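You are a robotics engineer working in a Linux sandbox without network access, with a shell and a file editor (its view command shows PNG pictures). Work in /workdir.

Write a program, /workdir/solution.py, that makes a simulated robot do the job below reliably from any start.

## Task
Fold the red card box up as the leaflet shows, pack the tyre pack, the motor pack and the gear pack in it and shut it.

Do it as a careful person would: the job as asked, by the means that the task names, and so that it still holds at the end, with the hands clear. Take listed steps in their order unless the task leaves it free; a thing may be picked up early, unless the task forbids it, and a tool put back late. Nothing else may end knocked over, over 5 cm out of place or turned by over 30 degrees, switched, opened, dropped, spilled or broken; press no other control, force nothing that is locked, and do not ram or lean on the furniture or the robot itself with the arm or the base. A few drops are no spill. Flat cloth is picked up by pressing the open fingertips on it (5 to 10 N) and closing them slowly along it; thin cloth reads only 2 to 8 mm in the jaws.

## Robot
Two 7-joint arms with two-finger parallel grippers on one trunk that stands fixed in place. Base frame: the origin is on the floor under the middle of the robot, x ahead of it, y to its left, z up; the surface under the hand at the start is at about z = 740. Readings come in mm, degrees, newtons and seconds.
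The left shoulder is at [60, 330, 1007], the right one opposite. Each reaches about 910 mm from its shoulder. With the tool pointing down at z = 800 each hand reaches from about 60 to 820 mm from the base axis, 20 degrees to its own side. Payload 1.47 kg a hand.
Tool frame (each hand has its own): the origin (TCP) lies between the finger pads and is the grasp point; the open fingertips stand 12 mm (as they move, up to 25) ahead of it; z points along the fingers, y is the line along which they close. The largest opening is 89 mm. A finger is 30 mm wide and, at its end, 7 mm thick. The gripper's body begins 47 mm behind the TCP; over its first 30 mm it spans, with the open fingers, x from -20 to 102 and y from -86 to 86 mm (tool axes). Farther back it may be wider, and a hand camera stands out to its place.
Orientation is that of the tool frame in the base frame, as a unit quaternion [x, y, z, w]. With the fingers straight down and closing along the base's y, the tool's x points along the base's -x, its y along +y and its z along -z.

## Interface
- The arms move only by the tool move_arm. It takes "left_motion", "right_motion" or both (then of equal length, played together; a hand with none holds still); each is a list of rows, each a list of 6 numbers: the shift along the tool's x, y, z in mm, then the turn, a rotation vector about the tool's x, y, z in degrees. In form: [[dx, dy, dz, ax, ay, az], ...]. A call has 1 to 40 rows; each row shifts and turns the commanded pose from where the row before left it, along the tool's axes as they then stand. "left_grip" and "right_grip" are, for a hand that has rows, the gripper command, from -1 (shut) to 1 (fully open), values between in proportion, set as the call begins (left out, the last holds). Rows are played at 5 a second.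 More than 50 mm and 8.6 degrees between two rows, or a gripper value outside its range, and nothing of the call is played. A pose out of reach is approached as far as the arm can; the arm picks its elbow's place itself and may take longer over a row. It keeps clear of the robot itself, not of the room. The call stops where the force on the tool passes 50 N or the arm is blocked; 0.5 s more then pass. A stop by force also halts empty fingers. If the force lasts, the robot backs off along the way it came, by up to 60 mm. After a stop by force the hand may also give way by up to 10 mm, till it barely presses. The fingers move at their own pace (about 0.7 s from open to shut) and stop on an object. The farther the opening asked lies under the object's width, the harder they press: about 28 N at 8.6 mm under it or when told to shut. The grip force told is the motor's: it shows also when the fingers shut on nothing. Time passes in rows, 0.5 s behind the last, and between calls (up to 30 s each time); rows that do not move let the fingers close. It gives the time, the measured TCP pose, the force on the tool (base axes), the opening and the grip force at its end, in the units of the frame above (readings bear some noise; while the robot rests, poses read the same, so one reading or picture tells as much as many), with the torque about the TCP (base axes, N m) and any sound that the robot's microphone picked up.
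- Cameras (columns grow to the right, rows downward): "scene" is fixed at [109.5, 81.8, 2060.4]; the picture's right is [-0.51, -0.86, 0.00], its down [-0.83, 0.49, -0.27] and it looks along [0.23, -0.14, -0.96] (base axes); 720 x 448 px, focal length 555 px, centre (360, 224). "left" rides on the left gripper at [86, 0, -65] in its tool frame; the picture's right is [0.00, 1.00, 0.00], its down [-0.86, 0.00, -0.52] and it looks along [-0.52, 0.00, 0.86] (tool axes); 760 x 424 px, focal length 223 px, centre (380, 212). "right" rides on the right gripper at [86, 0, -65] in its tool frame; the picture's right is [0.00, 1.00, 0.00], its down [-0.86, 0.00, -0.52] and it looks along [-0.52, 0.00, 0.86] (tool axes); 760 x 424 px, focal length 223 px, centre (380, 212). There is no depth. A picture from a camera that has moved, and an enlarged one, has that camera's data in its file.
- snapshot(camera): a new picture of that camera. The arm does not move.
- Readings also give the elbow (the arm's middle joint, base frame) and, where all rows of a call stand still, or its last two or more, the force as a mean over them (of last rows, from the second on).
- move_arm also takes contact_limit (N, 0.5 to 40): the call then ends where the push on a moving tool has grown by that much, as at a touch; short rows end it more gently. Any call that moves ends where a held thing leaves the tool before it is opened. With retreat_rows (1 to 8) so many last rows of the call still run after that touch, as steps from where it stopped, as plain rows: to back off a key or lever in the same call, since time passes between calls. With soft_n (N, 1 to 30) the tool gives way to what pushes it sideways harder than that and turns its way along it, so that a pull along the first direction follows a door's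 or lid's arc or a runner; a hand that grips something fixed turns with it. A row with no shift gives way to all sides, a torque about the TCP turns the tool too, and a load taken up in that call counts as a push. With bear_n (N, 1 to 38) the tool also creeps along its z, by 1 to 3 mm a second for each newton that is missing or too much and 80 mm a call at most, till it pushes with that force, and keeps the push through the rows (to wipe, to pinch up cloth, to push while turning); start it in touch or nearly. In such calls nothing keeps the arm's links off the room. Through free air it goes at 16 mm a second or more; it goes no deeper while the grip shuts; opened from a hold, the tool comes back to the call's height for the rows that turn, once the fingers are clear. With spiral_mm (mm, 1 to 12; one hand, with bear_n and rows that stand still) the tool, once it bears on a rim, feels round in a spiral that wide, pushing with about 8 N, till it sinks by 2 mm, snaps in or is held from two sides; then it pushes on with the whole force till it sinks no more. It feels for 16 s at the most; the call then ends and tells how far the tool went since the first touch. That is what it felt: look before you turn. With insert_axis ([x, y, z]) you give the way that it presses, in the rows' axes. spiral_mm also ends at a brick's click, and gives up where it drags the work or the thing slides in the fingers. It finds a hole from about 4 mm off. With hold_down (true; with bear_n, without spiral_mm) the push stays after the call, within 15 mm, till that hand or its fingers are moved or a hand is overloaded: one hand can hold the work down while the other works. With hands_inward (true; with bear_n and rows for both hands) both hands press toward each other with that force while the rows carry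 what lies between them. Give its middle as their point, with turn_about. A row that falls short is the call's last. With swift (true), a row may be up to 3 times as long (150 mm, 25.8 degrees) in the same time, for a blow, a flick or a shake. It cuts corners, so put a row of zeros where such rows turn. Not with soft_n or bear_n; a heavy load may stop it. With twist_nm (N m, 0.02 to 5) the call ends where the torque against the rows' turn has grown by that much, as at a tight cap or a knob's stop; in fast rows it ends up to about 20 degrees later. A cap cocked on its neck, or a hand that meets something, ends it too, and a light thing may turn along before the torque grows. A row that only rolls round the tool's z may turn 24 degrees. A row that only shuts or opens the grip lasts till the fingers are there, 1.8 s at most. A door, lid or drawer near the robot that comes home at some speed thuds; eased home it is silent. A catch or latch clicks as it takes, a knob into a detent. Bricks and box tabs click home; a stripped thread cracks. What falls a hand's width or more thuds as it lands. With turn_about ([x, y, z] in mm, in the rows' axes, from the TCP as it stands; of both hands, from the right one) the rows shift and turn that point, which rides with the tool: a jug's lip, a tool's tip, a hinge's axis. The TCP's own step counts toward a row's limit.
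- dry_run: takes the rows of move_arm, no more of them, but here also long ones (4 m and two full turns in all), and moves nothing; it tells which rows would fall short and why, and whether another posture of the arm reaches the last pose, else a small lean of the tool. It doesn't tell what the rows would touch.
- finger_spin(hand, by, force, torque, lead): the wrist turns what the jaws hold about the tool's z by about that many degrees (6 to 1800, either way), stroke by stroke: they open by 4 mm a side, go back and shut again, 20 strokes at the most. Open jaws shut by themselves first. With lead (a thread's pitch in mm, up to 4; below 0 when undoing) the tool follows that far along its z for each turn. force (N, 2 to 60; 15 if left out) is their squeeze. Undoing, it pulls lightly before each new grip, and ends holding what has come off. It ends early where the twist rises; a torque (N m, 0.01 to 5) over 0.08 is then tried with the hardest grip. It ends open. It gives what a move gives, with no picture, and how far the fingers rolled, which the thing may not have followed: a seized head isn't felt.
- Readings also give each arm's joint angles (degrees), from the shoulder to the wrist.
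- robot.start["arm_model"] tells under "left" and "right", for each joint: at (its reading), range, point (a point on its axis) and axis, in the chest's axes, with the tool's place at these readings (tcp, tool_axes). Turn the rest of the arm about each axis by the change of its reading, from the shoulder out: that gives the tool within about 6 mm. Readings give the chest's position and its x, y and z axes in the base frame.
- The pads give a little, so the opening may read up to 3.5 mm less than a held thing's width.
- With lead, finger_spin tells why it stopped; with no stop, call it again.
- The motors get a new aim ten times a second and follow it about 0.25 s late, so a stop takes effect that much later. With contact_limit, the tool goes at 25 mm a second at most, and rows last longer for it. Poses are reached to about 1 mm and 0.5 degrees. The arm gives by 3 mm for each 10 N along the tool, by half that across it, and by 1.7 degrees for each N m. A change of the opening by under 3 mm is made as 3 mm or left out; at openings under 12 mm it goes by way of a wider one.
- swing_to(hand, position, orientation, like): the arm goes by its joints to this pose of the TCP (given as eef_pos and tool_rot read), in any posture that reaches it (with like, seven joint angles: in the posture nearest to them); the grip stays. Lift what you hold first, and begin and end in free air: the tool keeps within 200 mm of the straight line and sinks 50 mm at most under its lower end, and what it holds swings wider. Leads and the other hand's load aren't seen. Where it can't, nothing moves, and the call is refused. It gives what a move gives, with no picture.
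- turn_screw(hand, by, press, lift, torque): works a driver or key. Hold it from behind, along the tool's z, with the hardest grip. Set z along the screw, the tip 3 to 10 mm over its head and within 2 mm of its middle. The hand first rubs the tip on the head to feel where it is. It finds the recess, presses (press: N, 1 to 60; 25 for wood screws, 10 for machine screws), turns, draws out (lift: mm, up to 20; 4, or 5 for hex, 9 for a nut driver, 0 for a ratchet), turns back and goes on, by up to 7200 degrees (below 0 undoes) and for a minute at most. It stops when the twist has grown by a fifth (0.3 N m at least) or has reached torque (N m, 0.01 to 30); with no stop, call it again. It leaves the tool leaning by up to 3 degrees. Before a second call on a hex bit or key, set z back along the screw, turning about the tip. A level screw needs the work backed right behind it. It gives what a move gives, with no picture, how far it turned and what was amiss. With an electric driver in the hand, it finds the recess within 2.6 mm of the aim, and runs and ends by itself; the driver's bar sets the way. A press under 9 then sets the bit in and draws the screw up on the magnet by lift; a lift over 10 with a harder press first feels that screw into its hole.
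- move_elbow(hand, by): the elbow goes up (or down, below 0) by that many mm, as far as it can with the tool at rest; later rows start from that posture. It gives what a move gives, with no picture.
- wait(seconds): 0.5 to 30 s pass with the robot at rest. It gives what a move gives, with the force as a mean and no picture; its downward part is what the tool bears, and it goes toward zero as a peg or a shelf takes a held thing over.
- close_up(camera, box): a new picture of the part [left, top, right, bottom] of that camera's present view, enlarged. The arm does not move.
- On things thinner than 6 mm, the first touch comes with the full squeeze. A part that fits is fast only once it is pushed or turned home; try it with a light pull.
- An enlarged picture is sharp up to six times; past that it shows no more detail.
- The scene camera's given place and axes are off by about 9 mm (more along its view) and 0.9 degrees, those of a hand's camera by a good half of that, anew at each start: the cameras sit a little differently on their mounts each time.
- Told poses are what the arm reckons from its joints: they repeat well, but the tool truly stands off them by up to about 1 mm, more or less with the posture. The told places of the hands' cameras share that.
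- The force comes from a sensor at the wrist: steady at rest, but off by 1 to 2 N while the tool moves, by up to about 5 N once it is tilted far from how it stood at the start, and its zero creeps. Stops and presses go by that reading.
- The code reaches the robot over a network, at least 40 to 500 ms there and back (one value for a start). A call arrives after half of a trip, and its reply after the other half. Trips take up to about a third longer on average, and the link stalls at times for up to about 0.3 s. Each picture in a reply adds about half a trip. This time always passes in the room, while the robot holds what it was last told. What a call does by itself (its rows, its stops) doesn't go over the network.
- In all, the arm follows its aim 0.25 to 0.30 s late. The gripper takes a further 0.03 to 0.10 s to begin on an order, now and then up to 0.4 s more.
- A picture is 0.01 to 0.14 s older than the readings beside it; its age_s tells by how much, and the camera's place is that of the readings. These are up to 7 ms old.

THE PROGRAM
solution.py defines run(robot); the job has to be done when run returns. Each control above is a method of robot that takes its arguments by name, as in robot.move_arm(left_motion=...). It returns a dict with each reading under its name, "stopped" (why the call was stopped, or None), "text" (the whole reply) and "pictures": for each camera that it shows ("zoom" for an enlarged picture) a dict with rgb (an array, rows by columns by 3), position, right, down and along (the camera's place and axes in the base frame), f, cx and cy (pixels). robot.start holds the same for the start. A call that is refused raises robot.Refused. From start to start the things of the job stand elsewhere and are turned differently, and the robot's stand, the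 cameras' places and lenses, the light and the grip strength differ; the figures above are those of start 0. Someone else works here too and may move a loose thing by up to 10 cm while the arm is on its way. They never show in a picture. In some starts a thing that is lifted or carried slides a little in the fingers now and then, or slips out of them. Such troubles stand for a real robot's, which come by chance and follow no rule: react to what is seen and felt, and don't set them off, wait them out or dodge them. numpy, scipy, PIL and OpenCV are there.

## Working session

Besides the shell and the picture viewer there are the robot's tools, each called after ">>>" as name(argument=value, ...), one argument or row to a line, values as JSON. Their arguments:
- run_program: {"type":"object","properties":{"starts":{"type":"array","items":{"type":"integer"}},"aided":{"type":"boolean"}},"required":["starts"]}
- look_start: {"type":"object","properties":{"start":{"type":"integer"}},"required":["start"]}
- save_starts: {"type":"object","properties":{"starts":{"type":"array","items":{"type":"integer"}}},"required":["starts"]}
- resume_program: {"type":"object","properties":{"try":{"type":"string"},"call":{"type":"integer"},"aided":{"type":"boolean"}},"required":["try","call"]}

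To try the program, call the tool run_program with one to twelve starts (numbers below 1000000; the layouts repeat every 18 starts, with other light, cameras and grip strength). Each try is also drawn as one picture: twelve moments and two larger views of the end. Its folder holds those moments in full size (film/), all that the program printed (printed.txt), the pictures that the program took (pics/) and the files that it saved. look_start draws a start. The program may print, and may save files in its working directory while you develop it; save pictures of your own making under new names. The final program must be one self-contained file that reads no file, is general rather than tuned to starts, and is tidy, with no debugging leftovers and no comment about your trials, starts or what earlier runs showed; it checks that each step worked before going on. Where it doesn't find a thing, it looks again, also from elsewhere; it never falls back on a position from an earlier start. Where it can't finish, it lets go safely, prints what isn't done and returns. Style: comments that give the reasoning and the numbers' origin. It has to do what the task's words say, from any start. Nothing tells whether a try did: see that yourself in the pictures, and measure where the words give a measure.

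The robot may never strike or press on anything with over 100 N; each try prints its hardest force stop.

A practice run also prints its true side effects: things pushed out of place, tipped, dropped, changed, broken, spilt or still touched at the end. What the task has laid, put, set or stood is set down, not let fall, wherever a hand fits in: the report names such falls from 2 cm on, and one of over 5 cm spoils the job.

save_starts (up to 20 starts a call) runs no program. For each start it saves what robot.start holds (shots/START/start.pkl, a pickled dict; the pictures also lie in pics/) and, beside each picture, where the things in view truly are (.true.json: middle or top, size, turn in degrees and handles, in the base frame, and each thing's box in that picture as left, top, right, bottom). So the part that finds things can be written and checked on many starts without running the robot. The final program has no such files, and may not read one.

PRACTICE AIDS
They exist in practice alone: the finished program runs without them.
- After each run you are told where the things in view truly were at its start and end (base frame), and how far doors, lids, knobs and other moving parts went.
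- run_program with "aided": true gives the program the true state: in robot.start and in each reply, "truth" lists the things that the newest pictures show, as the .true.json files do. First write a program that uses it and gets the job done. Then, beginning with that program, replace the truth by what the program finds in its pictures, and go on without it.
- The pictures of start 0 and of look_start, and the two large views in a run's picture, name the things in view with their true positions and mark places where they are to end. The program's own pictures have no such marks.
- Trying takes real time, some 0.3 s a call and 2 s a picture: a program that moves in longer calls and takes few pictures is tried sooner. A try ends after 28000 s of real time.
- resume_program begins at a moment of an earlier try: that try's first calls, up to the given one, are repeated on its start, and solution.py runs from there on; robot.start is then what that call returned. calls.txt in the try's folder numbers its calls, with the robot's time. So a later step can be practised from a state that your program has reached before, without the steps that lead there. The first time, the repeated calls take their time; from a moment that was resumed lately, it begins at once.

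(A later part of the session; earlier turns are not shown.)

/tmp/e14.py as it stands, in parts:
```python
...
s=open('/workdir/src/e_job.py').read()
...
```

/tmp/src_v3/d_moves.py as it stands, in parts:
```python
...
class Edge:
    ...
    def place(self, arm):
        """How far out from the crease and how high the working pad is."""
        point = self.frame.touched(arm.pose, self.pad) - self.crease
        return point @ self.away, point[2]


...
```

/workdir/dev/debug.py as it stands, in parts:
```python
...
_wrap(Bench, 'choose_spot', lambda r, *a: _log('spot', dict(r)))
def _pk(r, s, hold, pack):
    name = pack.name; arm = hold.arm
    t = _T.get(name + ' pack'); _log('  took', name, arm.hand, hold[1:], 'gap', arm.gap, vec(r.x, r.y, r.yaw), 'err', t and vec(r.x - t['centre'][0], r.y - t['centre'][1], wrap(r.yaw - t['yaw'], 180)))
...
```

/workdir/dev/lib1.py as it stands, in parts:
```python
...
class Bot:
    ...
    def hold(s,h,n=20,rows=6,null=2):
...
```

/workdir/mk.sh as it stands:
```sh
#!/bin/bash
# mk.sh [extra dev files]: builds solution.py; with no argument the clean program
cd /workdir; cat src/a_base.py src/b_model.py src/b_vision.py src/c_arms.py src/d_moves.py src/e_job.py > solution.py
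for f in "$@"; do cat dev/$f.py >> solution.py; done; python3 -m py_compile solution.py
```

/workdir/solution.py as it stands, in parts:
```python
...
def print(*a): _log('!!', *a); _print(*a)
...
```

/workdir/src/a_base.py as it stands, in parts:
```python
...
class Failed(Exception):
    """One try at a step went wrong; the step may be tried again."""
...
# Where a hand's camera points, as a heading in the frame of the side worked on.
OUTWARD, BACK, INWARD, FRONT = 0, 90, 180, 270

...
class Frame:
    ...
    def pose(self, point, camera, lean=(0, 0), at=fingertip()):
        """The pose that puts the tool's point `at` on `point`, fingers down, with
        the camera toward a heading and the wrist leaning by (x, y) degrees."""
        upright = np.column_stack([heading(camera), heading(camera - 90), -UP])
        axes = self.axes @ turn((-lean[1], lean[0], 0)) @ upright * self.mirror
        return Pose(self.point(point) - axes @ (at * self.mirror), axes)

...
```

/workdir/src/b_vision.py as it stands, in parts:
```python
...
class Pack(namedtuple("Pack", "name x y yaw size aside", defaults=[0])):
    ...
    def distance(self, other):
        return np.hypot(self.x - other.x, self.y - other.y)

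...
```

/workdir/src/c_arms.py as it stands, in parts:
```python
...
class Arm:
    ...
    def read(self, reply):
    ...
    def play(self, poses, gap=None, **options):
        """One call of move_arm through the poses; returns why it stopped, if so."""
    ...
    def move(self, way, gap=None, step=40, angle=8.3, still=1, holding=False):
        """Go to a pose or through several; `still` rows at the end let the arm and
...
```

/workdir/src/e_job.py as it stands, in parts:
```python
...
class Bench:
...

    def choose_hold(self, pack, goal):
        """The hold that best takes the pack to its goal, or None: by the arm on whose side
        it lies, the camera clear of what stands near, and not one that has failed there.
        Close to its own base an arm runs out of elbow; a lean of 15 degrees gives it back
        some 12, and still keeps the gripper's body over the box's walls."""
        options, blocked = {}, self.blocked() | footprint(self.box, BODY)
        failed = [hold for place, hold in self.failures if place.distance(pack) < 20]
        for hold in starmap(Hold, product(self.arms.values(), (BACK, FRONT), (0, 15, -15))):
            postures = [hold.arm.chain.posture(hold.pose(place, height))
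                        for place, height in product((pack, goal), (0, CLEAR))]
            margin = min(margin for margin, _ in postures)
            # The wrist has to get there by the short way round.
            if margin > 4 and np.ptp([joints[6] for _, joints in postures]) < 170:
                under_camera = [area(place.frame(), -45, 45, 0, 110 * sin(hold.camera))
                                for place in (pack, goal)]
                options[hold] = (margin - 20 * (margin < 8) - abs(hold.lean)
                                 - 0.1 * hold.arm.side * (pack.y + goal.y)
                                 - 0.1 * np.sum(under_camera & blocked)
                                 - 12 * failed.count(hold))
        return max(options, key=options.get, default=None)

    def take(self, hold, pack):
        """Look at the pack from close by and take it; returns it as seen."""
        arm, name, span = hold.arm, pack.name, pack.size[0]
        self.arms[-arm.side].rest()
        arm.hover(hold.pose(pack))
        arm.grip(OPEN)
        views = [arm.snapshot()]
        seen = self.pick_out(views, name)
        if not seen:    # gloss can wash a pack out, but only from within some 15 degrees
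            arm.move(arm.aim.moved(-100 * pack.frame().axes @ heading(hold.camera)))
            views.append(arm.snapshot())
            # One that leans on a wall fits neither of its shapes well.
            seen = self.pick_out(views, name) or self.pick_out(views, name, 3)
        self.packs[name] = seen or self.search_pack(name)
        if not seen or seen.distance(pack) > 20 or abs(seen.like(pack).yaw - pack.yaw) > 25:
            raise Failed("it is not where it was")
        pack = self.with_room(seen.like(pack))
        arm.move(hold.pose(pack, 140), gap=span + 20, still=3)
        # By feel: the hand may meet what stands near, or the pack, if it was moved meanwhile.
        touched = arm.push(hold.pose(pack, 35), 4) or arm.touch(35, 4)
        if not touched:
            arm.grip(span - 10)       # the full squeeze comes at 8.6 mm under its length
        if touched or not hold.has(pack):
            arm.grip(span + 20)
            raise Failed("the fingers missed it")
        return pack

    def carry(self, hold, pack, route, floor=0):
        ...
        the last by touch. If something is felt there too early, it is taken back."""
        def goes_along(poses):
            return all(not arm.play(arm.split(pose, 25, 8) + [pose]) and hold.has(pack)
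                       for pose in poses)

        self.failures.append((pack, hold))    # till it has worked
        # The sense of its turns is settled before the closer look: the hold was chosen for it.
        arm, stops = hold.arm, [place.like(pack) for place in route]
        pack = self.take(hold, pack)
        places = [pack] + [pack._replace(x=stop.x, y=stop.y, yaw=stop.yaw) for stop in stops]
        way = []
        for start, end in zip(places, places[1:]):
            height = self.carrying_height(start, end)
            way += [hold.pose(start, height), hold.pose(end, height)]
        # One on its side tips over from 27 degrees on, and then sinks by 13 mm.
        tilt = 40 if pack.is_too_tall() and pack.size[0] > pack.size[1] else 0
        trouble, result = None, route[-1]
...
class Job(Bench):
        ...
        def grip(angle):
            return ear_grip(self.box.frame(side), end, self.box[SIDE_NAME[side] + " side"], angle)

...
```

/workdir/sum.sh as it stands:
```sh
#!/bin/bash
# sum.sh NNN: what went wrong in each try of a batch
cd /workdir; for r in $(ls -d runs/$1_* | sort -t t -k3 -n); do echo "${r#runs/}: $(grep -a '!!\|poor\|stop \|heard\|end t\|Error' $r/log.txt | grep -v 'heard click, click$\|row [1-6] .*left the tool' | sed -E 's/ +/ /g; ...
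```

>>> run_program(
  starts=[30033,30034,30035,30036,30037,30038],
  aided=true,
)

```text
start 30033: the program ran to its end; ended at 1321 s after 634 calls; force stops 0; side effects: none; picture: runs/065_start30033/film.png
truly, at the start (base frame, mm): red card box middle [398.0, -93.0, 741.0], turned -64.0 degrees; tyre pack middle [282.0, -302.0, 751.0], turned -93.0 degrees; red card box inside top [399.0, -92.0, 743.0], turned -64.0 degrees; motor pack middle [270.0, 148.0, 752.0], turned 17.0 degrees; gear pack middle [612.0, 160.0, 750.0], turned 124.0 degrees; red card box left lid wing middle [499.0, 66.0, 741.0], turned to 0.0 degrees (shut 90.0, open 0.0); red card box left back ear middle [423.0, 39.0, 741.0], turned to 0.0 degrees (shut 90.0, open 0.0); red card box right side middle [446.0, -189.0, 741.0], turned to 0.0 degrees (shut 90.0, open 0.0); red card box right back ear middle [518.0, -152.0, 741.0], turned to 0.0 degrees (shut 90.0, open 0.0); red card box left side middle [350.0, 3.0, 741.0], turned to 0.0 degrees (shut 90.0, open 0.0); red card box lid middle [540.0, -22.0, 741.0], turned to -0.0 degrees (shut 90.0, open 0.0); red card box right front ear middle [370.0, -226.0, 741.0], turned to -0.0 degrees (shut 90.0, open 0.0); red card box back wall middle [472.0, -56.0, 741.0], turned to -0.0 degrees (shut 90.0, open 0.0); red card box right lid wing middle [586.0, -108.0, 741.0], turned to 0.0 degrees (shut 90.0, open 0.0); red card box lid flap middle [605.0, 10.0, 741.0], turned to 0.0 degrees (shut 90.0, open 0.0); scrap tray middle [420.0, 350.0, 751.0], turned -93.0 degrees
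truly, at the end (base frame, mm): red card box middle [382.0, -47.0, 741.0], turned -100.0 degrees; motor pack middle [381.0, 6.0, 755.0], turned 1.0 degrees; gear pack middle [612.0, 200.0, 750.0], turned 180.0 degrees; red thumb nut middle [440.0, 487.0, 791.0], turned -90.0 degrees; scrap tray middle [420.0, 350.0, 751.0], turned -93.0 degrees; drive gear middle [440.0, 528.0, 764.0], turned -84.0 degrees; gearbox cover middle [440.0, 555.0, 767.0], turned -90.0 degrees; leaflet middle [649.0, 555.0, 873.0], turned -90.0 degrees; red card box lid middle [517.0, -70.0, 804.0], turned to -0.2 degrees (shut 90.0, open 0.0); red card box wall top middle [324.0, -37.0, 783.0], turned to 81.5 degrees (shut 90.0, open 0.0); red card box inner wall middle [328.0, -37.0, 763.0], turned to 97.4 degrees (shut 90.0, open 0.0); red card box front wall middle [321.0, -36.0, 762.0], turned to 89.3 degrees (shut 90.0, open 0.0); red card box left side middle [397.0, 39.0, 762.0], turned to 88.8 degrees (shut 90.0, open 0.0); red card box back wall middle [458.0, -60.0, 755.0], turned to 40.0 degrees (shut 90.0, open 0.0); new gear middle [390.0, 725.0, 750.0], turned -80.0 degrees
truly, parts that move: red card box left lid wing turns from 90 (shut) to 0 (open) degrees: 0 at the start, 0 to 160.7 on the way, 95.9 at the end; red card box left back ear turns from 90 (shut) to 0 (open) degrees: 0 at the start, -35.2 to 145.3 on the way, 85.5 at the end; red card box right side turns from 90 (shut) to 0 (open) degrees: 0 at the start, 0 to 146.6 on the way, 90 at the end; red card box right back ear turns from 90 (shut) to 0 (open) degrees: 0 at the start, -28.3 to 144.9 on the way, 85.6 at the end; red card box left side turns from 90 (shut) to 0 (open) degrees: 0 at the start, 0 to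 148.1 on the way, 88.8 at the end; red card box lid turns from 90 (shut) to 0 (open) degrees: -0 at the start, -0.2 to 2.8 on the way, -0.2 at the end; red card box right front ear turns from 90 (shut) to 0 (open) degrees: -0 at the start, -28.3 to 145.5 on the way, 89.5 at the end; red card box back wall turns from 90 (shut) to 0 (open) degrees: -0 at the start, -0.4 to 86 on the way, 40 at the end
folding the flap: the box is not where it was
packing the tyre pack: its place is not free
setting the motor pack aside: the fingers missed it
setting the motor pack aside: the fingers missed it
setting the motor pack aside: the fingers missed it
setting the motor pack aside: the fingers missed it
Stopped: the motor pack could not be moved out of the way. Not done: put the motor pack in, put the gear pack in, shut the lid.

start 30034: the program ran to its end; ended at 1339 s after 675 calls; force stops 0; side effects: none; picture: runs/065_start30034/film.png
truly, at the start (base frame, mm): red card box middle [389.0, 39.0, 741.0], turned -103.0 degrees; tyre pack middle [330.0, -156.0, 751.0], turned 8.0 degrees; red card box inside top [391.0, 39.0, 743.0], turned -103.0 degrees; motor pack middle [408.0, 244.0, 752.0], turned 59.0 degrees; gear pack middle [531.0, 231.0, 750.0], turned 157.0 degrees; red card box right back ear middle [444.0, -83.0, 741.0], turned to 0.0 degrees (shut 90.0, open 0.0); red card box right lid wing middle [524.0, -92.0, 741.0], turned to 0.0 degrees (shut 90.0, open 0.0); red card box left side middle [413.0, 144.0, 741.0], turned to 0.0 degrees (shut 90.0, open 0.0); scrap tray middle [420.0, 400.0, 751.0], turned -93.0 degrees; red card box right side middle [365.0, -65.0, 741.0], turned to 0.0 degrees (shut 90.0, open 0.0);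 red card box left back ear middle [493.0, 125.0, 741.0], turned to 0.0 degrees (shut 90.0, open 0.0); red card box left front ear middle [332.0, 163.0, 741.0], turned to -0.0 degrees (shut 90.0, open 0.0); red card box back wall middle [469.0, 21.0, 741.0], turned to -0.0 degrees (shut 90.0, open 0.0); red card box lid middle [544.0, 3.0, 741.0], turned to -0.0 degrees (shut 90.0, open 0.0); red card box left lid wing middle [568.0, 97.0, 741.0], turned to 0.0 degrees (shut 90.0, open 0.0); red card box right front ear middle [283.0, -46.0, 741.0], turned to -0.0 degrees (shut 90.0, open 0.0)
truly, at the end (base frame, mm): red card box middle [377.0, 2.0, 741.0], turned -90.0 degrees; tyre pack middle [377.0, -40.0, 754.0], turned -1.0 degrees; red card box inside top [379.0, 2.0, 743.0], turned -90.0 degrees; motor pack middle [379.0, 7.0, 755.0], turned 0.0 degrees; gear pack middle [378.0, 52.0, 753.0], turned 180.0 degrees; scrap tray middle [420.0, 400.0, 751.0], turned -93.0 degrees; red thumb nut middle [440.0, 537.0, 791.0], turned -90.0 degrees; drive gear middle [440.0, 578.0, 764.0], turned -84.0 degrees; gearbox cover middle [440.0, 605.0, 767.0], turned -90.0 degrees; red card box left side middle [377.0, 89.0, 762.0], turned to 89.7 degrees (shut 90.0, open 0.0); red card box left lid wing middle [382.0, 83.0, 768.0], turned to 94.3 degrees (shut 90.0, open 0.0); red card box right side middle [377.0, -84.0, 762.0], turned to 90.3 degrees (shut 90.0, open 0.0); red card box right lid wing middle [382.0, -79.0, 768.0], turned to 94.7 degrees (shut 90.0, open 0.0); red card box left back ear middle [436.0, 65.0, 762.0], turned to 89.3 degrees (shut 90.0, open 0.0); red card box right back ear middle [436.0, -61.0, 762.0], turned to 89.3 degrees (shut 90.0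, open 0.0); leaflet middle [648.0, 605.0, 873.0], turned -90.0 degrees
truly, parts that move: red card box right back ear turns from 90 (shut) to 0 (open) degrees: 0 at the start, -44.6 to 145.4 on the way, 89.3 at the end; red card box right lid wing turns from 90 (shut) to 0 (open) degrees: 0 at the start, 0 to 160.2 on the way, 94.7 at the end; red card box left side turns from 90 (shut) to 0 (open) degrees: 0 at the start, 0 to 148.3 on the way, 89.7 at the end; red card box right side turns from 90 (shut) to 0 (open) degrees: 0 at the start, 0 to 150.4 on the way, 90.3 at the end; red card box left back ear turns from 90 (shut) to 0 (open) degrees: 0 at the start, -36.3 to 145.7 on the way, 89.3 at the end; red card box left front ear turns from 90 (shut) to 0 (open) degrees: -0 at the start, -36.4 to 145.5 on the way, 89.5 at the end; red card box back wall turns from 90 (shut) to 0 (open) degrees: -0 at the start, -0.5 to 90.6 on the way, 86.9 at the end; red card box lid turns from 90 (shut) to 0 (open) degrees: -0 at the start, -0.2 to 92.9 on the way, 92.9 at the end
folding the flap: the box is not where it was
packing the tyre pack: its place is not free
packing the motor pack: its place is not free

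start 30035: the program ran to its end; ended at 1442 s after 683 calls; force stops 0; side effects: none; picture: runs/065_start30035/film.png
truly, at the start (base frame, mm): red card box middle [460.0, 82.0, 741.0], turned -90.0 degrees; tyre pack middle [387.0, -100.0, 751.0], turned 141.0 degrees; red card box inside top [462.0, 82.0, 743.0], turned -90.0 degrees; motor pack middle [476.0, 269.0, 752.0], turned -117.0 degrees; gear pack middle [412.0, 325.0, 750.0], turned 105.0 degrees; red card box right back ear middle [541.0, -25.0, 741.0], turned to 0.0 degrees (shut 90.0, open 0.0); red card box right side middle [460.0, -25.0, 741.0], turned to 0.0 degrees (shut 90.0, open 0.0); red card box right lid wing middle [622.0, -16.0, 741.0], turned to 0.0 degrees (shut 90.0, open 0.0); red card box back wall middle [543.0, 82.0, 741.0], turned to -0.0 degrees (shut 90.0, open 0.0); red card box right front ear middle [376.0, -24.0, 741.0], turned to -0.0 degrees (shut 90.0, open 0.0); red card box lid middle [620.0, 81.0, 741.0], turned to -0.0 degrees (shut 90.0, open 0.0); red card box left front ear middle [377.0, 190.0, 741.0], turned to -0.0 degrees (shut 90.0, open 0.0); red card box front wall middle [378.0, 83.0, 741.0], turned to -0.0 degrees (shut 90.0, open 0.0); red card box left side middle [461.0, 189.0, 741.0], turned to 0.0 degrees (shut 90.0, open 0.0); red card box wall top middle [354.0, 83.0, 741.0], turned to -0.0 degrees (shut 90.0, open 0.0); red card box lid flap middle [692.0, 81.0, 741.0], turned to 0.0 degrees (shut 90.0, open 0.0)
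truly, at the end (base frame, mm): red card box middle [384.0, 0.0, 741.0], turned -89.0 degrees; tyre pack middle [383.0, -38.0, 754.0], turned -180.0 degrees; red card box inside top [386.0, 0.0, 743.0], turned -89.0 degrees; motor pack middle [385.0, 5.0, 755.0], turned -179.0 degrees; gear pack middle [384.0, 47.0, 753.0], turned -179.0 degrees; scrap tray middle [520.0, 450.0, 751.0], turned -93.0 degrees; red thumb nut middle [540.0, 587.0, 791.0], turned -90.0 degrees; red card box left side middle [383.0, 87.0, 762.0], turned to 89.5 degrees (shut 90.0, open 0.0); red card box right side middle [385.0, -86.0, 762.0], turned to 90.2 degrees (shut 90.0, open 0.0); red card box left lid wing middle [387.0, 81.0, 768.0], turned to 95.5 degrees (shut 90.0, open 0.0); red card box right lid wing middle [389.0, -80.0, 768.0], turned to 94.7 degrees (shut 90.0, open 0.0); drive gear middle [540.0, 628.0, 764.0], turned -84.0 degrees; gearbox cover middle [540.0, 655.0, 767.0], turned -90.0 degrees; red card box left back ear middle [442.0, 64.0, 762.0], turned to 89.3 degrees (shut 90.0, open 0.0); red card box right back ear middle [443.0, -62.0, 762.0], turned to 89.3 degrees (shut 90.0, open 0.0)
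truly, parts that move: red card box right back ear turns from 90 (shut) to 0 (open) degrees: 0 at the start, -30.4 to 145.2 on the way, 89.3 at the end; red card box right side turns from 90 (shut) to 0 (open) degrees: 0 at the start, 0 to 147 on the way, 90.2 at the end; red card box right lid wing turns from 90 (shut) to 0 (open) degrees: 0 at the start, 0 to 159.8 on the way, 94.7 at the end; red card box back wall turns from 90 (shut) to 0 (open) degrees: -0 at the start, -0.5 to 90.6 on the way, 86.9 at the end; red card box right front ear turns from 90 (shut) to 0 (open) degrees: -0 at the start, -30.4 to 144.4 on the way, 89.5 at the end; red card box lid turns from 90 (shut) to 0 (open) degrees: -0 at the start, -0.2 to 93 on the way, 92.9 at the end; red card box left front ear turns from 90 (shut) to 0 (open) degrees: -0 at the start, -37.9 to 145.4 on the way, 89.5 at the end; red card box front wall turns from 90 (shut) to 0 (open) degrees: -0 at the start, -0 to 90.7 on the way, 89.3 at the end
locking the front wall: the left hand met something on its way down
packing the tyre pack: its place is not free
packing the motor pack: its place is not free
packing the motor pack: it slipped
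packing the gear pack: it slipped

start 30036: the program ran to its end; ended at 1381 s after 674 calls; force stops 0; side effects: none; picture: runs/065_start30036/film.png
truly, at the start (base frame, mm): red card box middle [455.0, 74.0, 741.0], turned 133.0 degrees; tyre pack middle [393.0, -196.0, 751.0], turned -173.0 degrees; red card box inside top [453.0, 72.0, 743.0], turned 133.0 degrees; motor pack middle [335.0, 266.0, 752.0], turned 13.0 degrees; gear pack middle [371.0, 335.0, 750.0], turned -58.0 degrees; red card box left back ear middle [468.0, -60.0, 741.0], turned to 0.0 degrees (shut 90.0, open 0.0); red card box left lid wing middle [403.0, -108.0, 741.0], turned to 0.0 degrees (shut 90.0, open 0.0); red card box left side middle [528.0, -5.0, 741.0], turned to 0.0 degrees (shut 90.0, open 0.0); red card box back wall middle [395.0, 17.0, 741.0], turned to -0.0 degrees (shut 90.0, open 0.0); red card box lid middle [338.0, -35.0, 741.0], turned to -0.0 degrees (shut 90.0, open 0.0); red card box left front ear middle [589.0, 53.0, 741.0], turned to -0.0 degrees (shut 90.0, open 0.0); red card box lid flap middle [285.0, -85.0, 741.0], turned to 0.0 degrees (shut 90.0, open 0.0); red card box front wall middle [515.0, 130.0, 741.0], turned to -0.0 degrees (shut 90.0, open 0.0); red card box right back ear middle [322.0, 96.0, 741.0], turned to 0.0 degrees (shut 90.0, open 0.0); red card box right lid wing middle [270.0, 34.0, 741.0], turned to 0.0 degrees (shut 90.0, open 0.0); red card box wall top middle [532.0, 146.0, 741.0], turned to -0.0 degrees (shut 90.0, open 0.0)
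truly, at the end (base frame, mm): red card box middle [375.0, 1.0, 741.0], turned -90.0 degrees; tyre pack middle [375.0, -42.0, 754.0], turned 180.0 degrees; red card box inside top [376.0, 1.0, 743.0], turned -90.0 degrees; motor pack middle [377.0, 6.0, 755.0], turned 1.0 degrees; gear pack middle [376.0, 49.0, 753.0], turned 0.0 degrees; scrap tray middle [420.0, 450.0, 751.0], turned -93.0 degrees; red thumb nut middle [440.0, 587.0, 791.0], turned -90.0 degrees; drive gear middle [440.0, 628.0, 764.0], turned -84.0 degrees; gearbox cover middle [440.0, 655.0, 767.0], turned -90.0 degrees; red card box left side middle [374.0, 88.0, 762.0], turned to 90.0 degrees (shut 90.0, open 0.0); red card box left lid wing middle [379.0, 82.0, 768.0], turned to 94.5 degrees (shut 90.0, open 0.0); red card box right side middle [375.0, -85.0, 762.0], turned to 90.3 degrees (shut 90.0, open 0.0); red card box right lid wing middle [379.0, -79.0, 768.0], turned to 96.0 degrees (shut 90.0, open 0.0); red card box left back ear middle [433.0, 64.0, 762.0], turned to 89.3 degrees (shut 90.0, open 0.0); red card box right back ear middle [433.0, -62.0, 762.0], turned to 89.3 degrees (shut 90.0, open 0.0); red card box wall top middle [316.0, 1.0, 783.0], turned to 82.1 degrees (shut 90.0, open 0.0)
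truly, parts that move: red card box left back ear turns from 90 (shut) to 0 (open) degrees: 0 at the start, -27.6 to 145.3 on the way, 89.3 at the end; red card box left lid wing turns from 90 (shut) to 0 (open) degrees: 0 at the start, 0 to 159.8 on the way, 94.5 at the end; red card box left side turns from 90 (shut) to 0 (open) degrees: 0 at the start, 0 to 145.8 on the way, 90 at the end; red card box back wall turns from 90 (shut) to 0 (open) degrees: -0 at the start, -0.5 to 90.6 on the way, 86.9 at the end; red card box lid turns from 90 (shut) to 0 (open) degrees: -0 at the start, -0.1 to 92.9 on the way, 92.9 at the end; red card box left front ear turns from 90 (shut) to 0 (open) degrees: -0 at the start, -27.7 to 145.2 on the way, 89.5 at the end; red card box lid flap turns from 90 (shut) to 0 (open) degrees: 0 at the start, 0 to 97.9 on the way, 86.3 at the end; red card box front wall turns from 90 (shut) to 0 (open) degrees: -0 at the start, -0 to 90.9 on the way, 89.3 at the end
folding the left back ear: the right hand met something on its way down
packing the tyre pack: its place is not free
packing the gear pack: its place is not free

start 30037: the program ran to its end; ended at 1375 s after 678 calls; force stops 0; side effects: none; picture: runs/065_start30037/film.png
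truly, at the start (base frame, mm): red card box middle [382.0, 39.0, 741.0], turned -109.0 degrees; tyre pack middle [414.0, -233.0, 751.0], turned 48.0 degrees; red card box inside top [384.0, 39.0, 743.0], turned -109.0 degrees; motor pack middle [486.0, 281.0, 752.0], turned -145.0 degrees; gear pack middle [557.0, 237.0, 750.0], turned 17.0 degrees; red card box left side middle [416.0, 141.0, 741.0], turned to 0.0 degrees (shut 90.0, open 0.0); red card box left front ear middle [337.0, 168.0, 741.0], turned to -0.0 degrees (shut 90.0, open 0.0); red card box left back ear middle [494.0, 115.0, 741.0], turned to 0.0 degrees (shut 90.0, open 0.0); red card box right side middle [348.0, -62.0, 741.0], turned to 0.0 degrees (shut 90.0, open 0.0); red card box right back ear middle [426.0, -88.0, 741.0], turned to 0.0 degrees (shut 90.0, open 0.0); red card box front wall middle [304.0, 66.0, 741.0], turned to -0.0 degrees (shut 90.0, open 0.0); red card box wall top middle [282.0, 73.0, 741.0], turned to -0.0 degrees (shut 90.0, open 0.0); red card box back wall middle [460.0, 13.0, 741.0], turned to -0.0 degrees (shut 90.0, open 0.0); red card box right front ear middle [269.0, -35.0, 741.0], turned to -0.0 degrees (shut 90.0, open 0.0); red card box right lid wing middle [505.0, -104.0, 741.0], turned to 0.0 degrees (shut 90.0, open 0.0); scrap tray middle [470.0, 400.0, 751.0], turned -93.0 degrees
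truly, at the end (base frame, mm): red card box middle [375.0, 1.0, 741.0], turned -90.0 degrees; tyre pack middle [374.0, -42.0, 754.0], turned 0.0 degrees; red card box inside top [376.0, 1.0, 743.0], turned -90.0 degrees; motor pack middle [375.0, 5.0, 755.0], turned 179.0 degrees; gear pack middle [376.0, 50.0, 753.0], turned -1.0 degrees; scrap tray middle [470.0, 400.0, 751.0], turned -93.0 degrees; red card box left side middle [375.0, 88.0, 762.0], turned to 90.0 degrees (shut 90.0, open 0.0); red card box left lid wing middle [380.0, 82.0, 768.0], turned to 95.0 degrees (shut 90.0, open 0.0); red card box right side middle [374.0, -85.0, 762.0], turned to 90.4 degrees (shut 90.0, open 0.0); red card box right lid wing middle [379.0, -80.0, 768.0], turned to 95.2 degrees (shut 90.0, open 0.0); red card box left back ear middle [434.0, 64.0, 762.0], turned to 89.3 degrees (shut 90.0, open 0.0); red card box right back ear middle [433.0, -62.0, 762.0], turned to 89.3 degrees (shut 90.0, open 0.0); red card box wall top middle [316.0, 1.0, 783.0], turned to 82.2 degrees (shut 90.0, open 0.0)
truly, parts that move: red card box left side turns from 90 (shut) to 0 (open) degrees: 0 at the start, -0.1 to 150.8 on the way, 90 at the end; red card box left front ear turns from 90 (shut) to 0 (open) degrees: -0 at the start, -46.3 to 144.2 on the way, 89.5 at the end; red card box left back ear turns from 90 (shut) to 0 (open) degrees: 0 at the start, -46.3 to 144.7 on the way, 89.3 at the end; red card box right side turns from 90 (shut) to 0 (open) degrees: 0 at the start, 0 to 148.5 on the way, 90.4 at the end; red card box right back ear turns from 90 (shut) to 0 (open) degrees: 0 at the start, -36.9 to 145.4 on the way, 89.3 at the end; red card box front wall turns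 from 90 (shut) to 0 (open) degrees: -0 at the start, -0 to 90.7 on the way, 89.3 at the end; red card box wall top turns from 90 (shut) to 0 (open) degrees: -0 at the start, -0 to 98.4 on the way, 82.2 at the end; red card box back wall turns from 90 (shut) to 0 (open) degrees: -0 at the start, -0.5 to 90.6 on the way, 86.9 at the end
starting the front wall: the box is not where it was
packing the motor pack: its place is not free

start 30038: the program ran to its end; ended at 1400 s after 694 calls; force stops 0; side effects: none; picture: runs/065_start30038/film.png
truly, at the start (base frame, mm): red card box middle [496.0, 78.0, 741.0], turned 162.0 degrees; tyre pack middle [427.0, -243.0, 751.0], turned -99.0 degrees; red card box inside top [495.0, 77.0, 743.0], turned 162.0 degrees; motor pack middle [312.0, 118.0, 752.0], turned 168.0 degrees; gear pack middle [399.0, 260.0, 750.0], turned 99.0 degrees; red card box right front ear middle [420.0, 191.0, 741.0], turned to -0.0 degrees (shut 90.0, open 0.0); red card box right lid wing middle [354.0, -46.0, 741.0], turned to 0.0 degrees (shut 90.0, open 0.0); red card box right side middle [394.0, 111.0, 741.0], turned to 0.0 degrees (shut 90.0, open 0.0); red card box lid middle [447.0, -73.0, 741.0], turned to -0.0 degrees (shut 90.0, open 0.0); red card box lid flap middle [424.0, -142.0, 741.0], turned to 0.0 degrees (shut 90.0, open 0.0); red card box wall top middle [528.0, 179.0, 741.0], turned to -0.0 degrees (shut 90.0, open 0.0); red card box front wall middle [521.0, 156.0, 741.0], turned to -0.0 degrees (shut 90.0, open 0.0); red card box inner wall middle [536.0, 201.0, 741.0], turned to 0.0 degrees (shut 90.0, open 0.0); red card box right back ear middle [369.0, 34.0, 741.0], turned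 to 0.0 degrees (shut 90.0, open 0.0); red card box back wall middle [470.0, 0.0, 741.0], turned to -0.0 degrees (shut 90.0, open 0.0); red card box left lid wing middle [538.0, -106.0, 741.0], turned to 0.0 degrees (shut 90.0, open 0.0)
truly, at the end (base frame, mm): red card box middle [376.0, 1.0, 741.0], turned -90.0 degrees; tyre pack middle [375.0, -42.0, 754.0], turned -180.0 degrees; red card box inside top [377.0, 1.0, 743.0], turned -90.0 degrees; motor pack middle [376.0, 6.0, 755.0], turned -180.0 degrees; gear pack middle [376.0, 48.0, 753.0], turned 180.0 degrees; scrap tray middle [470.0, 400.0, 751.0], turned -93.0 degrees; red thumb nut middle [490.0, 537.0, 791.0], turned -90.0 degrees; drive gear middle [490.0, 578.0, 764.0], turned -84.0 degrees; gearbox cover middle [490.0, 605.0, 767.0], turned -90.0 degrees; red card box left side middle [376.0, 88.0, 762.0], turned to 89.7 degrees (shut 90.0, open 0.0); red card box left lid wing middle [380.0, 81.0, 768.0], turned to 97.0 degrees (shut 90.0, open 0.0); red card box right side middle [375.0, -85.0, 762.0], turned to 90.2 degrees (shut 90.0, open 0.0); red card box right lid wing middle [380.0, -79.0, 768.0], turned to 95.5 degrees (shut 90.0, open 0.0); red card box left back ear middle [434.0, 64.0, 762.0], turned to 89.3 degrees (shut 90.0, open 0.0); red card box right back ear middle [434.0, -62.0, 762.0], turned to 89.3 degrees (shut 90.0, open 0.0); red card box wall top middle [317.0, 1.0, 783.0], turned to 81.9 degrees (shut 90.0, open 0.0)
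truly, parts that move: red card box right front ear turns from 90 (shut) to 0 (open) degrees: -0 at the start, -33.1 to 144.9 on the way, 89.5 at the end; red card box right lid wing turns from 90 (shut) to 0 (open) degrees: 0 at the start, 0 to 161.2 on the way, 95.5 at the end; red card box right side turns from 90 (shut) to 0 (open) degrees: 0 at the start, 0 to 147.6 on the way, 90.2 at the end; red card box lid turns from 90 (shut) to 0 (open) degrees: -0 at the start, -0.1 to 92.8 on the way, 92.8 at the end; red card box lid flap turns from 90 (shut) to 0 (open) degrees: 0 at the start, 0 to 103.2 on the way, 86.5 at the end; red card box wall top turns from 90 (shut) to 0 (open) degrees: -0 at the start, -0 to 98.7 on the way, 81.9 at the end; red card box front wall turns from 90 (shut) to 0 (open) degrees: -0 at the start, -0 to 90.7 on the way, 89.3 at the end; red card box inner wall turns from 90 (shut) to 0 (open) degrees: 0 at the start, 0 to 108.1 on the way, 97 at the end
setting the motor pack aside: the fingers missed it
setting the motor pack aside: it is not where it was
starting the front wall: the box is not where it was
packing the tyre pack: its place is not free
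packing the motor pack: its place is not free
```

```bash
cd /workdir && grep -a -A22 '!! put the motor' runs/065_start30033/log.txt | cut -c1-170; grep -a '^5[89][0-9] \|^6[01][0-9] ' runs/065_start30033/trace.txt | cut -c1-170; ./sum.sh 065 | grep 30038 | cut -c1-500
```

```text
[560] !! put the motor pack in
[562]     poor fit 0.53 381 0 269 err [ 0.7  0.3 -0.8]
[562]   recheck q0.53 381 0 269 err [ 0.7  0.3 -0.8]
[575]   look q0.67 384 -48 260 err [ 0.8 -1.  -0.1] floo=0 fron=89 top=80 inne=99 back=40 flap=47 Rsi=90 Rfrea=78(90) Rbaea=82(86) Rwi=94 Lsi=89 Lfrea=79(90) Lbaea=83 Lwi
[575] !! shoved by [  3.  -46.8  -9.7]
[575] == put the motor pack in
[582]   took motor left (270, 15) gap 50.5 [269.3 207.4 180. ] err [-0.7 -0.6 -1. ]
[593]   put motor [382.8   4.8 359.5] true ([383.0, 5.0, 755.0], 0.0, 0)
[599]     poor fit 0.32 390 -6 260 err [ 7.3 41.  -0.2]
[599]   look q0.89 383 -47 260 err [ 0.4  0.2 -0.2] floo=0 fron=89 top=80 inne=99 back=40 flap=46(50) Rsi=89 Rfrea=80(90) Rbaea=82(86) Rwi=93 Lsi=89 Lfrea=80(90) Lbaea=83
[606] !! setting the motor pack aside: the fingers missed it
[614] !! setting the motor pack aside: the fingers missed it
[622] !! setting the motor pack aside: the fingers missed it
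[632] !! setting the motor pack aside: the fingers missed it
[632] !! Stopped: the motor pack could not be moved out of the way. Not done: put the motor pack in, put the gear pack in, shut the lid.
[634] end t=1321 FINAL lid=-0 back=40 flap=50 fron=89 inne=97
580 move_ l L[270. 200.8 69. ] F[-0.6 -0.5 0.6] g70.0
581 move_ l L[269.7 201.4 33.6] F[-0.8 -0.4 0. ] g70.0
582 move_ l L[269.8 201.4 33.7] F[-0.8 -0.6 0.6] g50.5 mopa=(270, 208, 1, 0)
583 move_ l L[269.7 200.9 45.1] F[-0.6 -0.8 -0.1] g50.5
584 move_ l L[384.7 200.8 45.3] F[-0.8 -0.5 -0.2] g50.5 mopa=(385, 208, 0, 0)
585 move_ l L[384.6 201.1 45.1] F[-0.8 -0.6 -0.4] g50.5
586 move_ l L[384.4 137.2 45.3] F[-0.5 -0.5 -0.2] g50.5 mopa=(384, 144, 0, 0)
587 move_ l L[384.4 138. 81.8] F[-0.6 -0.3 -0.1] g50.5 mopa=(384, 145, 0, 0)
588 move_ l L[382.6 -1.9 81.5] F[-0.6 -0.1 -0.2] g50.5 mopa=(383, 5, 0, 0)
589 move_ l L[382.9 -1.9 52.3] F[-0.5 -0.2 -0.2] g50.5
590 move_ l L[383. -2. 52.5] F[-0.4 -0.2 -0.2] g50.5
591 move_ l L[382.8 -1.6 36.7] F[-1.1 -0.6 0.7] g50.5 STOP
592 move_ l L[382.8 -1.6 36.7] F[-0.7 -0.6 0.3] g56.0
593 move_ l L[382.6 -2.5 190.5] F[-0.4 -0.5 0. ] g56.0
594 swing l L[409.2 -15.1 235.4] F[-0.4 -0.7 -0.2] g56.0
595 move_ l L[409.2 -15.1 235.4] F[-0.4 -0.5 -0.2] g88.8
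597 swing l L[409. 143.6 197.3] F[0.5 -1. -0.5] g88.8
599 swing l L[340.4 380. 284.4] F[-0.3 -0.6 -0.4] g88.8
600 swing l L[382.7 9.7 189.9] F[-0.2 -0.3 0.2] g88.8
601 move_ l L[382.8 9.7 189.8] F[-0.2 -0.7 -0.1] g88.8
603 move_ l L[383.6 8.9 174.1] F[-0.5 -0.6 0. ] g70.0
604 move_ l L[383.8 9.3 69.1] F[-0.3 -0.3 -0.1] g70.0
605 move_ l L[384. 9.2 55.6] F[-0.3 -0.2 0.3] g70.0 STOP
606 move_ l L[384. 9.1 55.7] F[-0.3 -0.5 0.1] g70.0
607 move_ l L[382.9 7.9 189.4] F[-0.4 -0.4 0. ] g70.0 typa=(378, -91, -11, 0) mopa=(382, 5, 0, 0)
608 swing l L[383.4 8.5 190.1] F[-0.3 -0.7 -0.2] g70.0
609 move_ l L[383.5 8.5 190.1] F[-0.2 -0.5 -0.1] g88.8
611 move_ l L[382.8 1.2 173.5] F[-0.7 -0.2 0.1] g70.0
612 move_ l L[383.3 0.6 68.7] F[-0.7 -0.5 0.1] g70.0
613 move_ l L[383.7 1.1 55.7] F[-0.1 -0.3 0.4] g70.0 STOP
614 move_ l L[383.6 1. 55.7] F[-0.2 -0.1 0.2] g70.0
615 move_ l L[383.6 1.2 190.1] F[-0.5 -0.2 -0.5] g70.0
616 swing l L[383.6 0.8 189.9] F[-0.7 -0.2 -0.1] g70.0
617 move_ l L[383.6 0.8 189.9] F[-0.4 -0.4 0.1] g88.8
619 move_ l L[382.8 -0.7 173.8] F[-0.3 -0.3 -0.1] g70.0
065_start30038: [22] !! setting the motor pack aside: the fingers missed it|[26] !! setting the motor pack aside: it is not where it was|[189] !! start the front wall|[204] !! shoved by [38.8 40. 12.7]|[206] poor fit 0.13 420 19 274 err [ -0.1 -18.5 -8.7]|[206] !! starting the front wall: the box is not where it was|[212] poor fit 0.11 391 15 269 err [-29.1 -22.9 -14.1]|[280] poor fit 0.62 382 -2 270 err [-0.3 0.5 0.4]|[423] poor fit 0.57 344 7 269 err [ 0. -2. 0.9]|[465] !! put the tyre pack in
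```

```bash
cd /workdir && python3 - <<'E'
p='src/e_job.py'; s=open(p).read()
def rep(old,new):
    global s
    assert s.count(old)==1, old; s=s.replace(old,new)
rep('''    def choose_hold(self, pack, goal):
''','''    def tried_holds(self, pack):
        """The holds that were tried without success on the pack where it now lies."""
        return [hold for place, hold in self.failures if place.distance(pack) < 20]

    def choose_hold(self, pack, goal):
''')
rep('''        failed = [hold for place, hold in self.failures if place.distance(pack) < 20]
''','')
rep('''- 12 * failed.count(hold))''','''- 12 * self.tried_holds(pack).count(hold))''')
rep('''        arm.move(hold.pose(pack, 140), gap=span + 20, still=3)
''','''        # A finger may have met a wall, so every other try has half the play.
        gap = span + (20 if len(self.tried_holds(pack)) % 2 else 10)
        arm.move(hold.pose(pack, 140), gap=gap, still=3)
''')
rep('''            arm.grip(span + 20)
            raise Failed("the fingers missed it")''','''            arm.grip(gap)
            raise Failed("the fingers missed it")''')
open(p,'w').write(s)
E
cat rs.sh; ls runs/065_start30033/*.b64; grep -n "failures" src/e_job.py
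```

```text
#!/bin/bash
# rs.sh run call [until]: debug build that resumes from a saved state
cd /workdir; ./mk.sh debug $4; echo "_FROM[0]='$(cat runs/$1/state_$(printf %03d $2).b64)'" >> solution.py
[ -n "$3" ] && echo "_UNTIL[0]='$3'" >> solution.py; true
runs/065_start30033/state_000.b64
runs/065_start30033/state_044.b64
runs/065_start30033/state_128.b64
runs/065_start30033/state_153.b64
runs/065_start30033/state_178.b64
runs/065_start30033/state_195.b64
runs/065_start30033/state_231.b64
runs/065_start30033/state_256.b64
runs/065_start30033/state_281.b64
runs/065_start30033/state_313.b64
runs/065_start30033/state_391.b64
runs/065_start30033/state_427.b64
runs/065_start30033/state_461.b64
runs/065_start30033/state_491.b64
runs/065_start30033/state_575.b64
16:        self.failures = []      # (a pack as it lay, the hold) for each try that went wrong
233:        return [hold for place, hold in self.failures if place.distance(pack) < 20]
291:        self.failures.append((pack, hold))    # till it has worked
317:        self.failures.pop()
```

```bash
cd /workdir && python3 - <<'E'
p='src/e_job.py'; s=open(p).read()
def rep(old,new):
    global s
    assert s.count(old)==1, old; s=s.replace(old,new)
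rep('''        # A finger may have met a wall, so every other try has half the play.
        gap = span + (20 if len(self.tried_holds(pack)) % 2 else 10)
        arm.move(hold.pose(pack, 140), gap=gap, still=3)
''','''        arm.move(hold.pose(pack, 140), gap=span + 2 * play, still=3)
''')
rep('''            arm.grip(gap)
''','''            arm.grip(span + 2 * play)
''')
rep('''    def take(self, hold, pack):
        """Look at the pack from close by and take it; returns it as seen."""
''','''    def take(self, hold, pack, play):
        """Look at the pack from close by and take it, the fingers coming down with that
        much play at each end; returns it as seen."""
''')
rep('''        self.failures.append((pack, hold))    # till it has worked
''','''        # A finger may have met a wall, so every second try at a place has half the play.
        play = 5 if len(self.tried_holds(pack)) % 2 else 10
        self.failures.append((pack, hold))    # till it has worked
''')
rep('''self.take(hold, pack)''','''self.take(hold, pack, play)''')
open(p,'w').write(s)
p='dev/debug.py'; s=open(p).read()
rep('def _pk(r, s, hold, pack):','def _pk(r, s, hold, pack, *a):')
open(p,'w').write(s)
E
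./rs.sh 065_start30033 575; grep -n "def take\|_take\|'take'" dev/*.py
```

```text
dev/debug.py:66:_wrap(Bench, 'take', _pk)
dev/steps.py:12:def take_hold(b,h,p,lean,n=25,psi=0):
```

>>> resume_program(
  try="065_start30033",
  call=575,
  aided=true,
)

```text
start 30033: the program ran to its end; ended at 1485 s after 147 calls; force stops 0; side effects: none; picture: runs/066_start30033/film.png
truly, at the start (base frame, mm): red card box middle [398.0, -93.0, 741.0], turned -64.0 degrees; tyre pack middle [282.0, -302.0, 751.0], turned -93.0 degrees; red card box inside top [399.0, -92.0, 743.0], turned -64.0 degrees; motor pack middle [270.0, 148.0, 752.0], turned 17.0 degrees; gear pack middle [612.0, 160.0, 750.0], turned 124.0 degrees; red card box left lid wing middle [499.0, 66.0, 741.0], turned to 0.0 degrees (shut 90.0, open 0.0); red card box left back ear middle [423.0, 39.0, 741.0], turned to 0.0 degrees (shut 90.0, open 0.0); red card box right side middle [446.0, -189.0, 741.0], turned to 0.0 degrees (shut 90.0, open 0.0); red card box right back ear middle [518.0, -152.0, 741.0], turned to 0.0 degrees (shut 90.0, open 0.0); red card box left side middle [350.0, 3.0, 741.0], turned to 0.0 degrees (shut 90.0, open 0.0); red card box lid middle [540.0, -22.0, 741.0], turned to -0.0 degrees (shut 90.0, open 0.0); red card box right front ear middle [370.0, -226.0, 741.0], turned to -0.0 degrees (shut 90.0, open 0.0); red card box back wall middle [472.0, -56.0, 741.0], turned to -0.0 degrees (shut 90.0, open 0.0); red card box right lid wing middle [586.0, -108.0, 741.0], turned to 0.0 degrees (shut 90.0, open 0.0); red card box lid flap middle [605.0, 10.0, 741.0], turned to 0.0 degrees (shut 90.0, open 0.0); scrap tray middle [420.0, 350.0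, 751.0], turned -93.0 degrees
truly, at the end (base frame, mm): red card box middle [376.0, 2.0, 741.0], turned -90.0 degrees; tyre pack middle [378.0, -42.0, 754.0], turned -1.0 degrees; red card box inside top [378.0, 2.0, 743.0], turned -90.0 degrees; motor pack middle [379.0, 7.0, 755.0], turned 0.0 degrees; gear pack middle [379.0, 50.0, 753.0], turned -179.0 degrees; scrap tray middle [420.0, 350.0, 751.0], turned -93.0 degrees; red card box left side middle [376.0, 89.0, 762.0], turned to 89.6 degrees (shut 90.0, open 0.0); red card box left lid wing middle [381.0, 83.0, 768.0], turned to 95.0 degrees (shut 90.0, open 0.0); red card box right side middle [376.0, -84.0, 762.0], turned to 89.9 degrees (shut 90.0, open 0.0); red card box right lid wing middle [381.0, -79.0, 768.0], turned to 93.6 degrees (shut 90.0, open 0.0); leaflet middle [649.0, 555.0, 873.0], turned -90.0 degrees; red card box left back ear middle [434.0, 65.0, 762.0], turned to 89.3 degrees (shut 90.0, open 0.0); red card box right back ear middle [435.0, -61.0, 762.0], turned to 89.3 degrees (shut 90.0, open 0.0); red card box wall top middle [317.0, 2.0, 783.0], turned to 82.0 degrees (shut 90.0, open 0.0)
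truly, parts that move: red card box left lid wing turns from 90 (shut) to 0 (open) degrees: 0 at the start, 0 to 160.7 on the way, 95 at the end; red card box left back ear turns from 90 (shut) to 0 (open) degrees: 0 at the start, -35.2 to 145.3 on the way, 89.3 at the end; red card box right side turns from 90 (shut) to 0 (open) degrees: 0 at the start, 0 to 146.6 on the way, 89.9 at the end; red card box right back ear turns from 90 (shut) to 0 (open) degrees: 0 at the start, -28.3 to 144.9 on the way, 89.3 at the end; red card box left side turns from 90 (shut) to 0 (open) degrees: 0 at the start, 0 to 148.1 on the way, 89.6 at the end; red card box lid turns from 90 (shut) to 0 (open) degrees: -0 at the start, -0.2 to 92.8 on the way, 92.8 at the end; red card box right front ear turns from 90 (shut) to 0 (open) degrees: -0 at the start, -28.3 to 145.5 on the way, 89.5 at the end; red card box back wall turns from 90 (shut) to 0 (open) degrees: -0 at the start, -0.4 to 90.6 on the way, 86.9 at the end
setting the motor pack aside: the fingers missed it
```

```bash
cd /workdir && ./mk.sh && wc -l solution.py && awk 'length>100{print FILENAME": "FNR}' solution.py; grep -n "truth\|open(\|_log\|debug\|pickle\|TODO" solution.py; python3 -m pyflakes solution.py 2>&1 | head; python3 - <<'E'
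import ast,re
s=open('/workdir/solution.py').read(); t=ast.parse(s)
names=[n.name for n in ast.walk(t) if isinstance(n,(ast.FunctionDef,ast.ClassDef))]
names+= [x.id for n in t.body if isinstance(n,ast.Assign) for tg in n.targets for x in ast.walk(tg) if isinstance(x,ast.Name)]
print([n for n in set(names) if len(re.findall(r'\b'+n+r'\b',s))<2])
E
ls runs | sed 's/.*start//' | sort -n | uniq | tail -30 | tr '\n' ' '; cp solution.py /tmp/solution_067.py; md5sum solution.py
```

```text
1800 solution.py
python3.13: No module named pyflakes
['__missing__', 'run', 'OUTWARD']
20550 21608 30007 30009 30010 30012 30014 30015 30017 30020 30021 30022 30023 30024 30025 30026 30027 30028 30029 30030 30031 30032 30033 30034 30035 30036 30037 30038 30039 30057 039ab4cc6f40c64fc081add7160d1b12  solution.py
```

```bash
cd /workdir && sed -i 's/^OUTWARD, BACK, INWARD, FRONT = 0, 90, 180, 270/BACK, INWARD, FRONT = 90, 180, 270/' src/a_base.py && ./mk.sh && grep -n "OUTWARD\|BACK, INWARD, FRONT" solution.py; cp solution.py /tmp/solution_067.py; rm -rf /tmp/src_v4; cp -r src /tmp/src_v4; python3 -c "print([40000+1001*k for k in range(18)], sorted((40000+1001*k)%18 for k in range(18)))"
```

```text
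68:BACK, INWARD, FRONT = 90, 180, 270
[40000, 41001, 42002, 43003, 44004, 45005, 46006, 47007, 48008, 49009, 50010, 51011, 52012, 53013, 54014, 55015, 56016, 57017] [0, 1, 2, 3, 4, 5, 6, 7, 8, 9, 10, 11, 12, 13, 14, 15, 16, 17]
```

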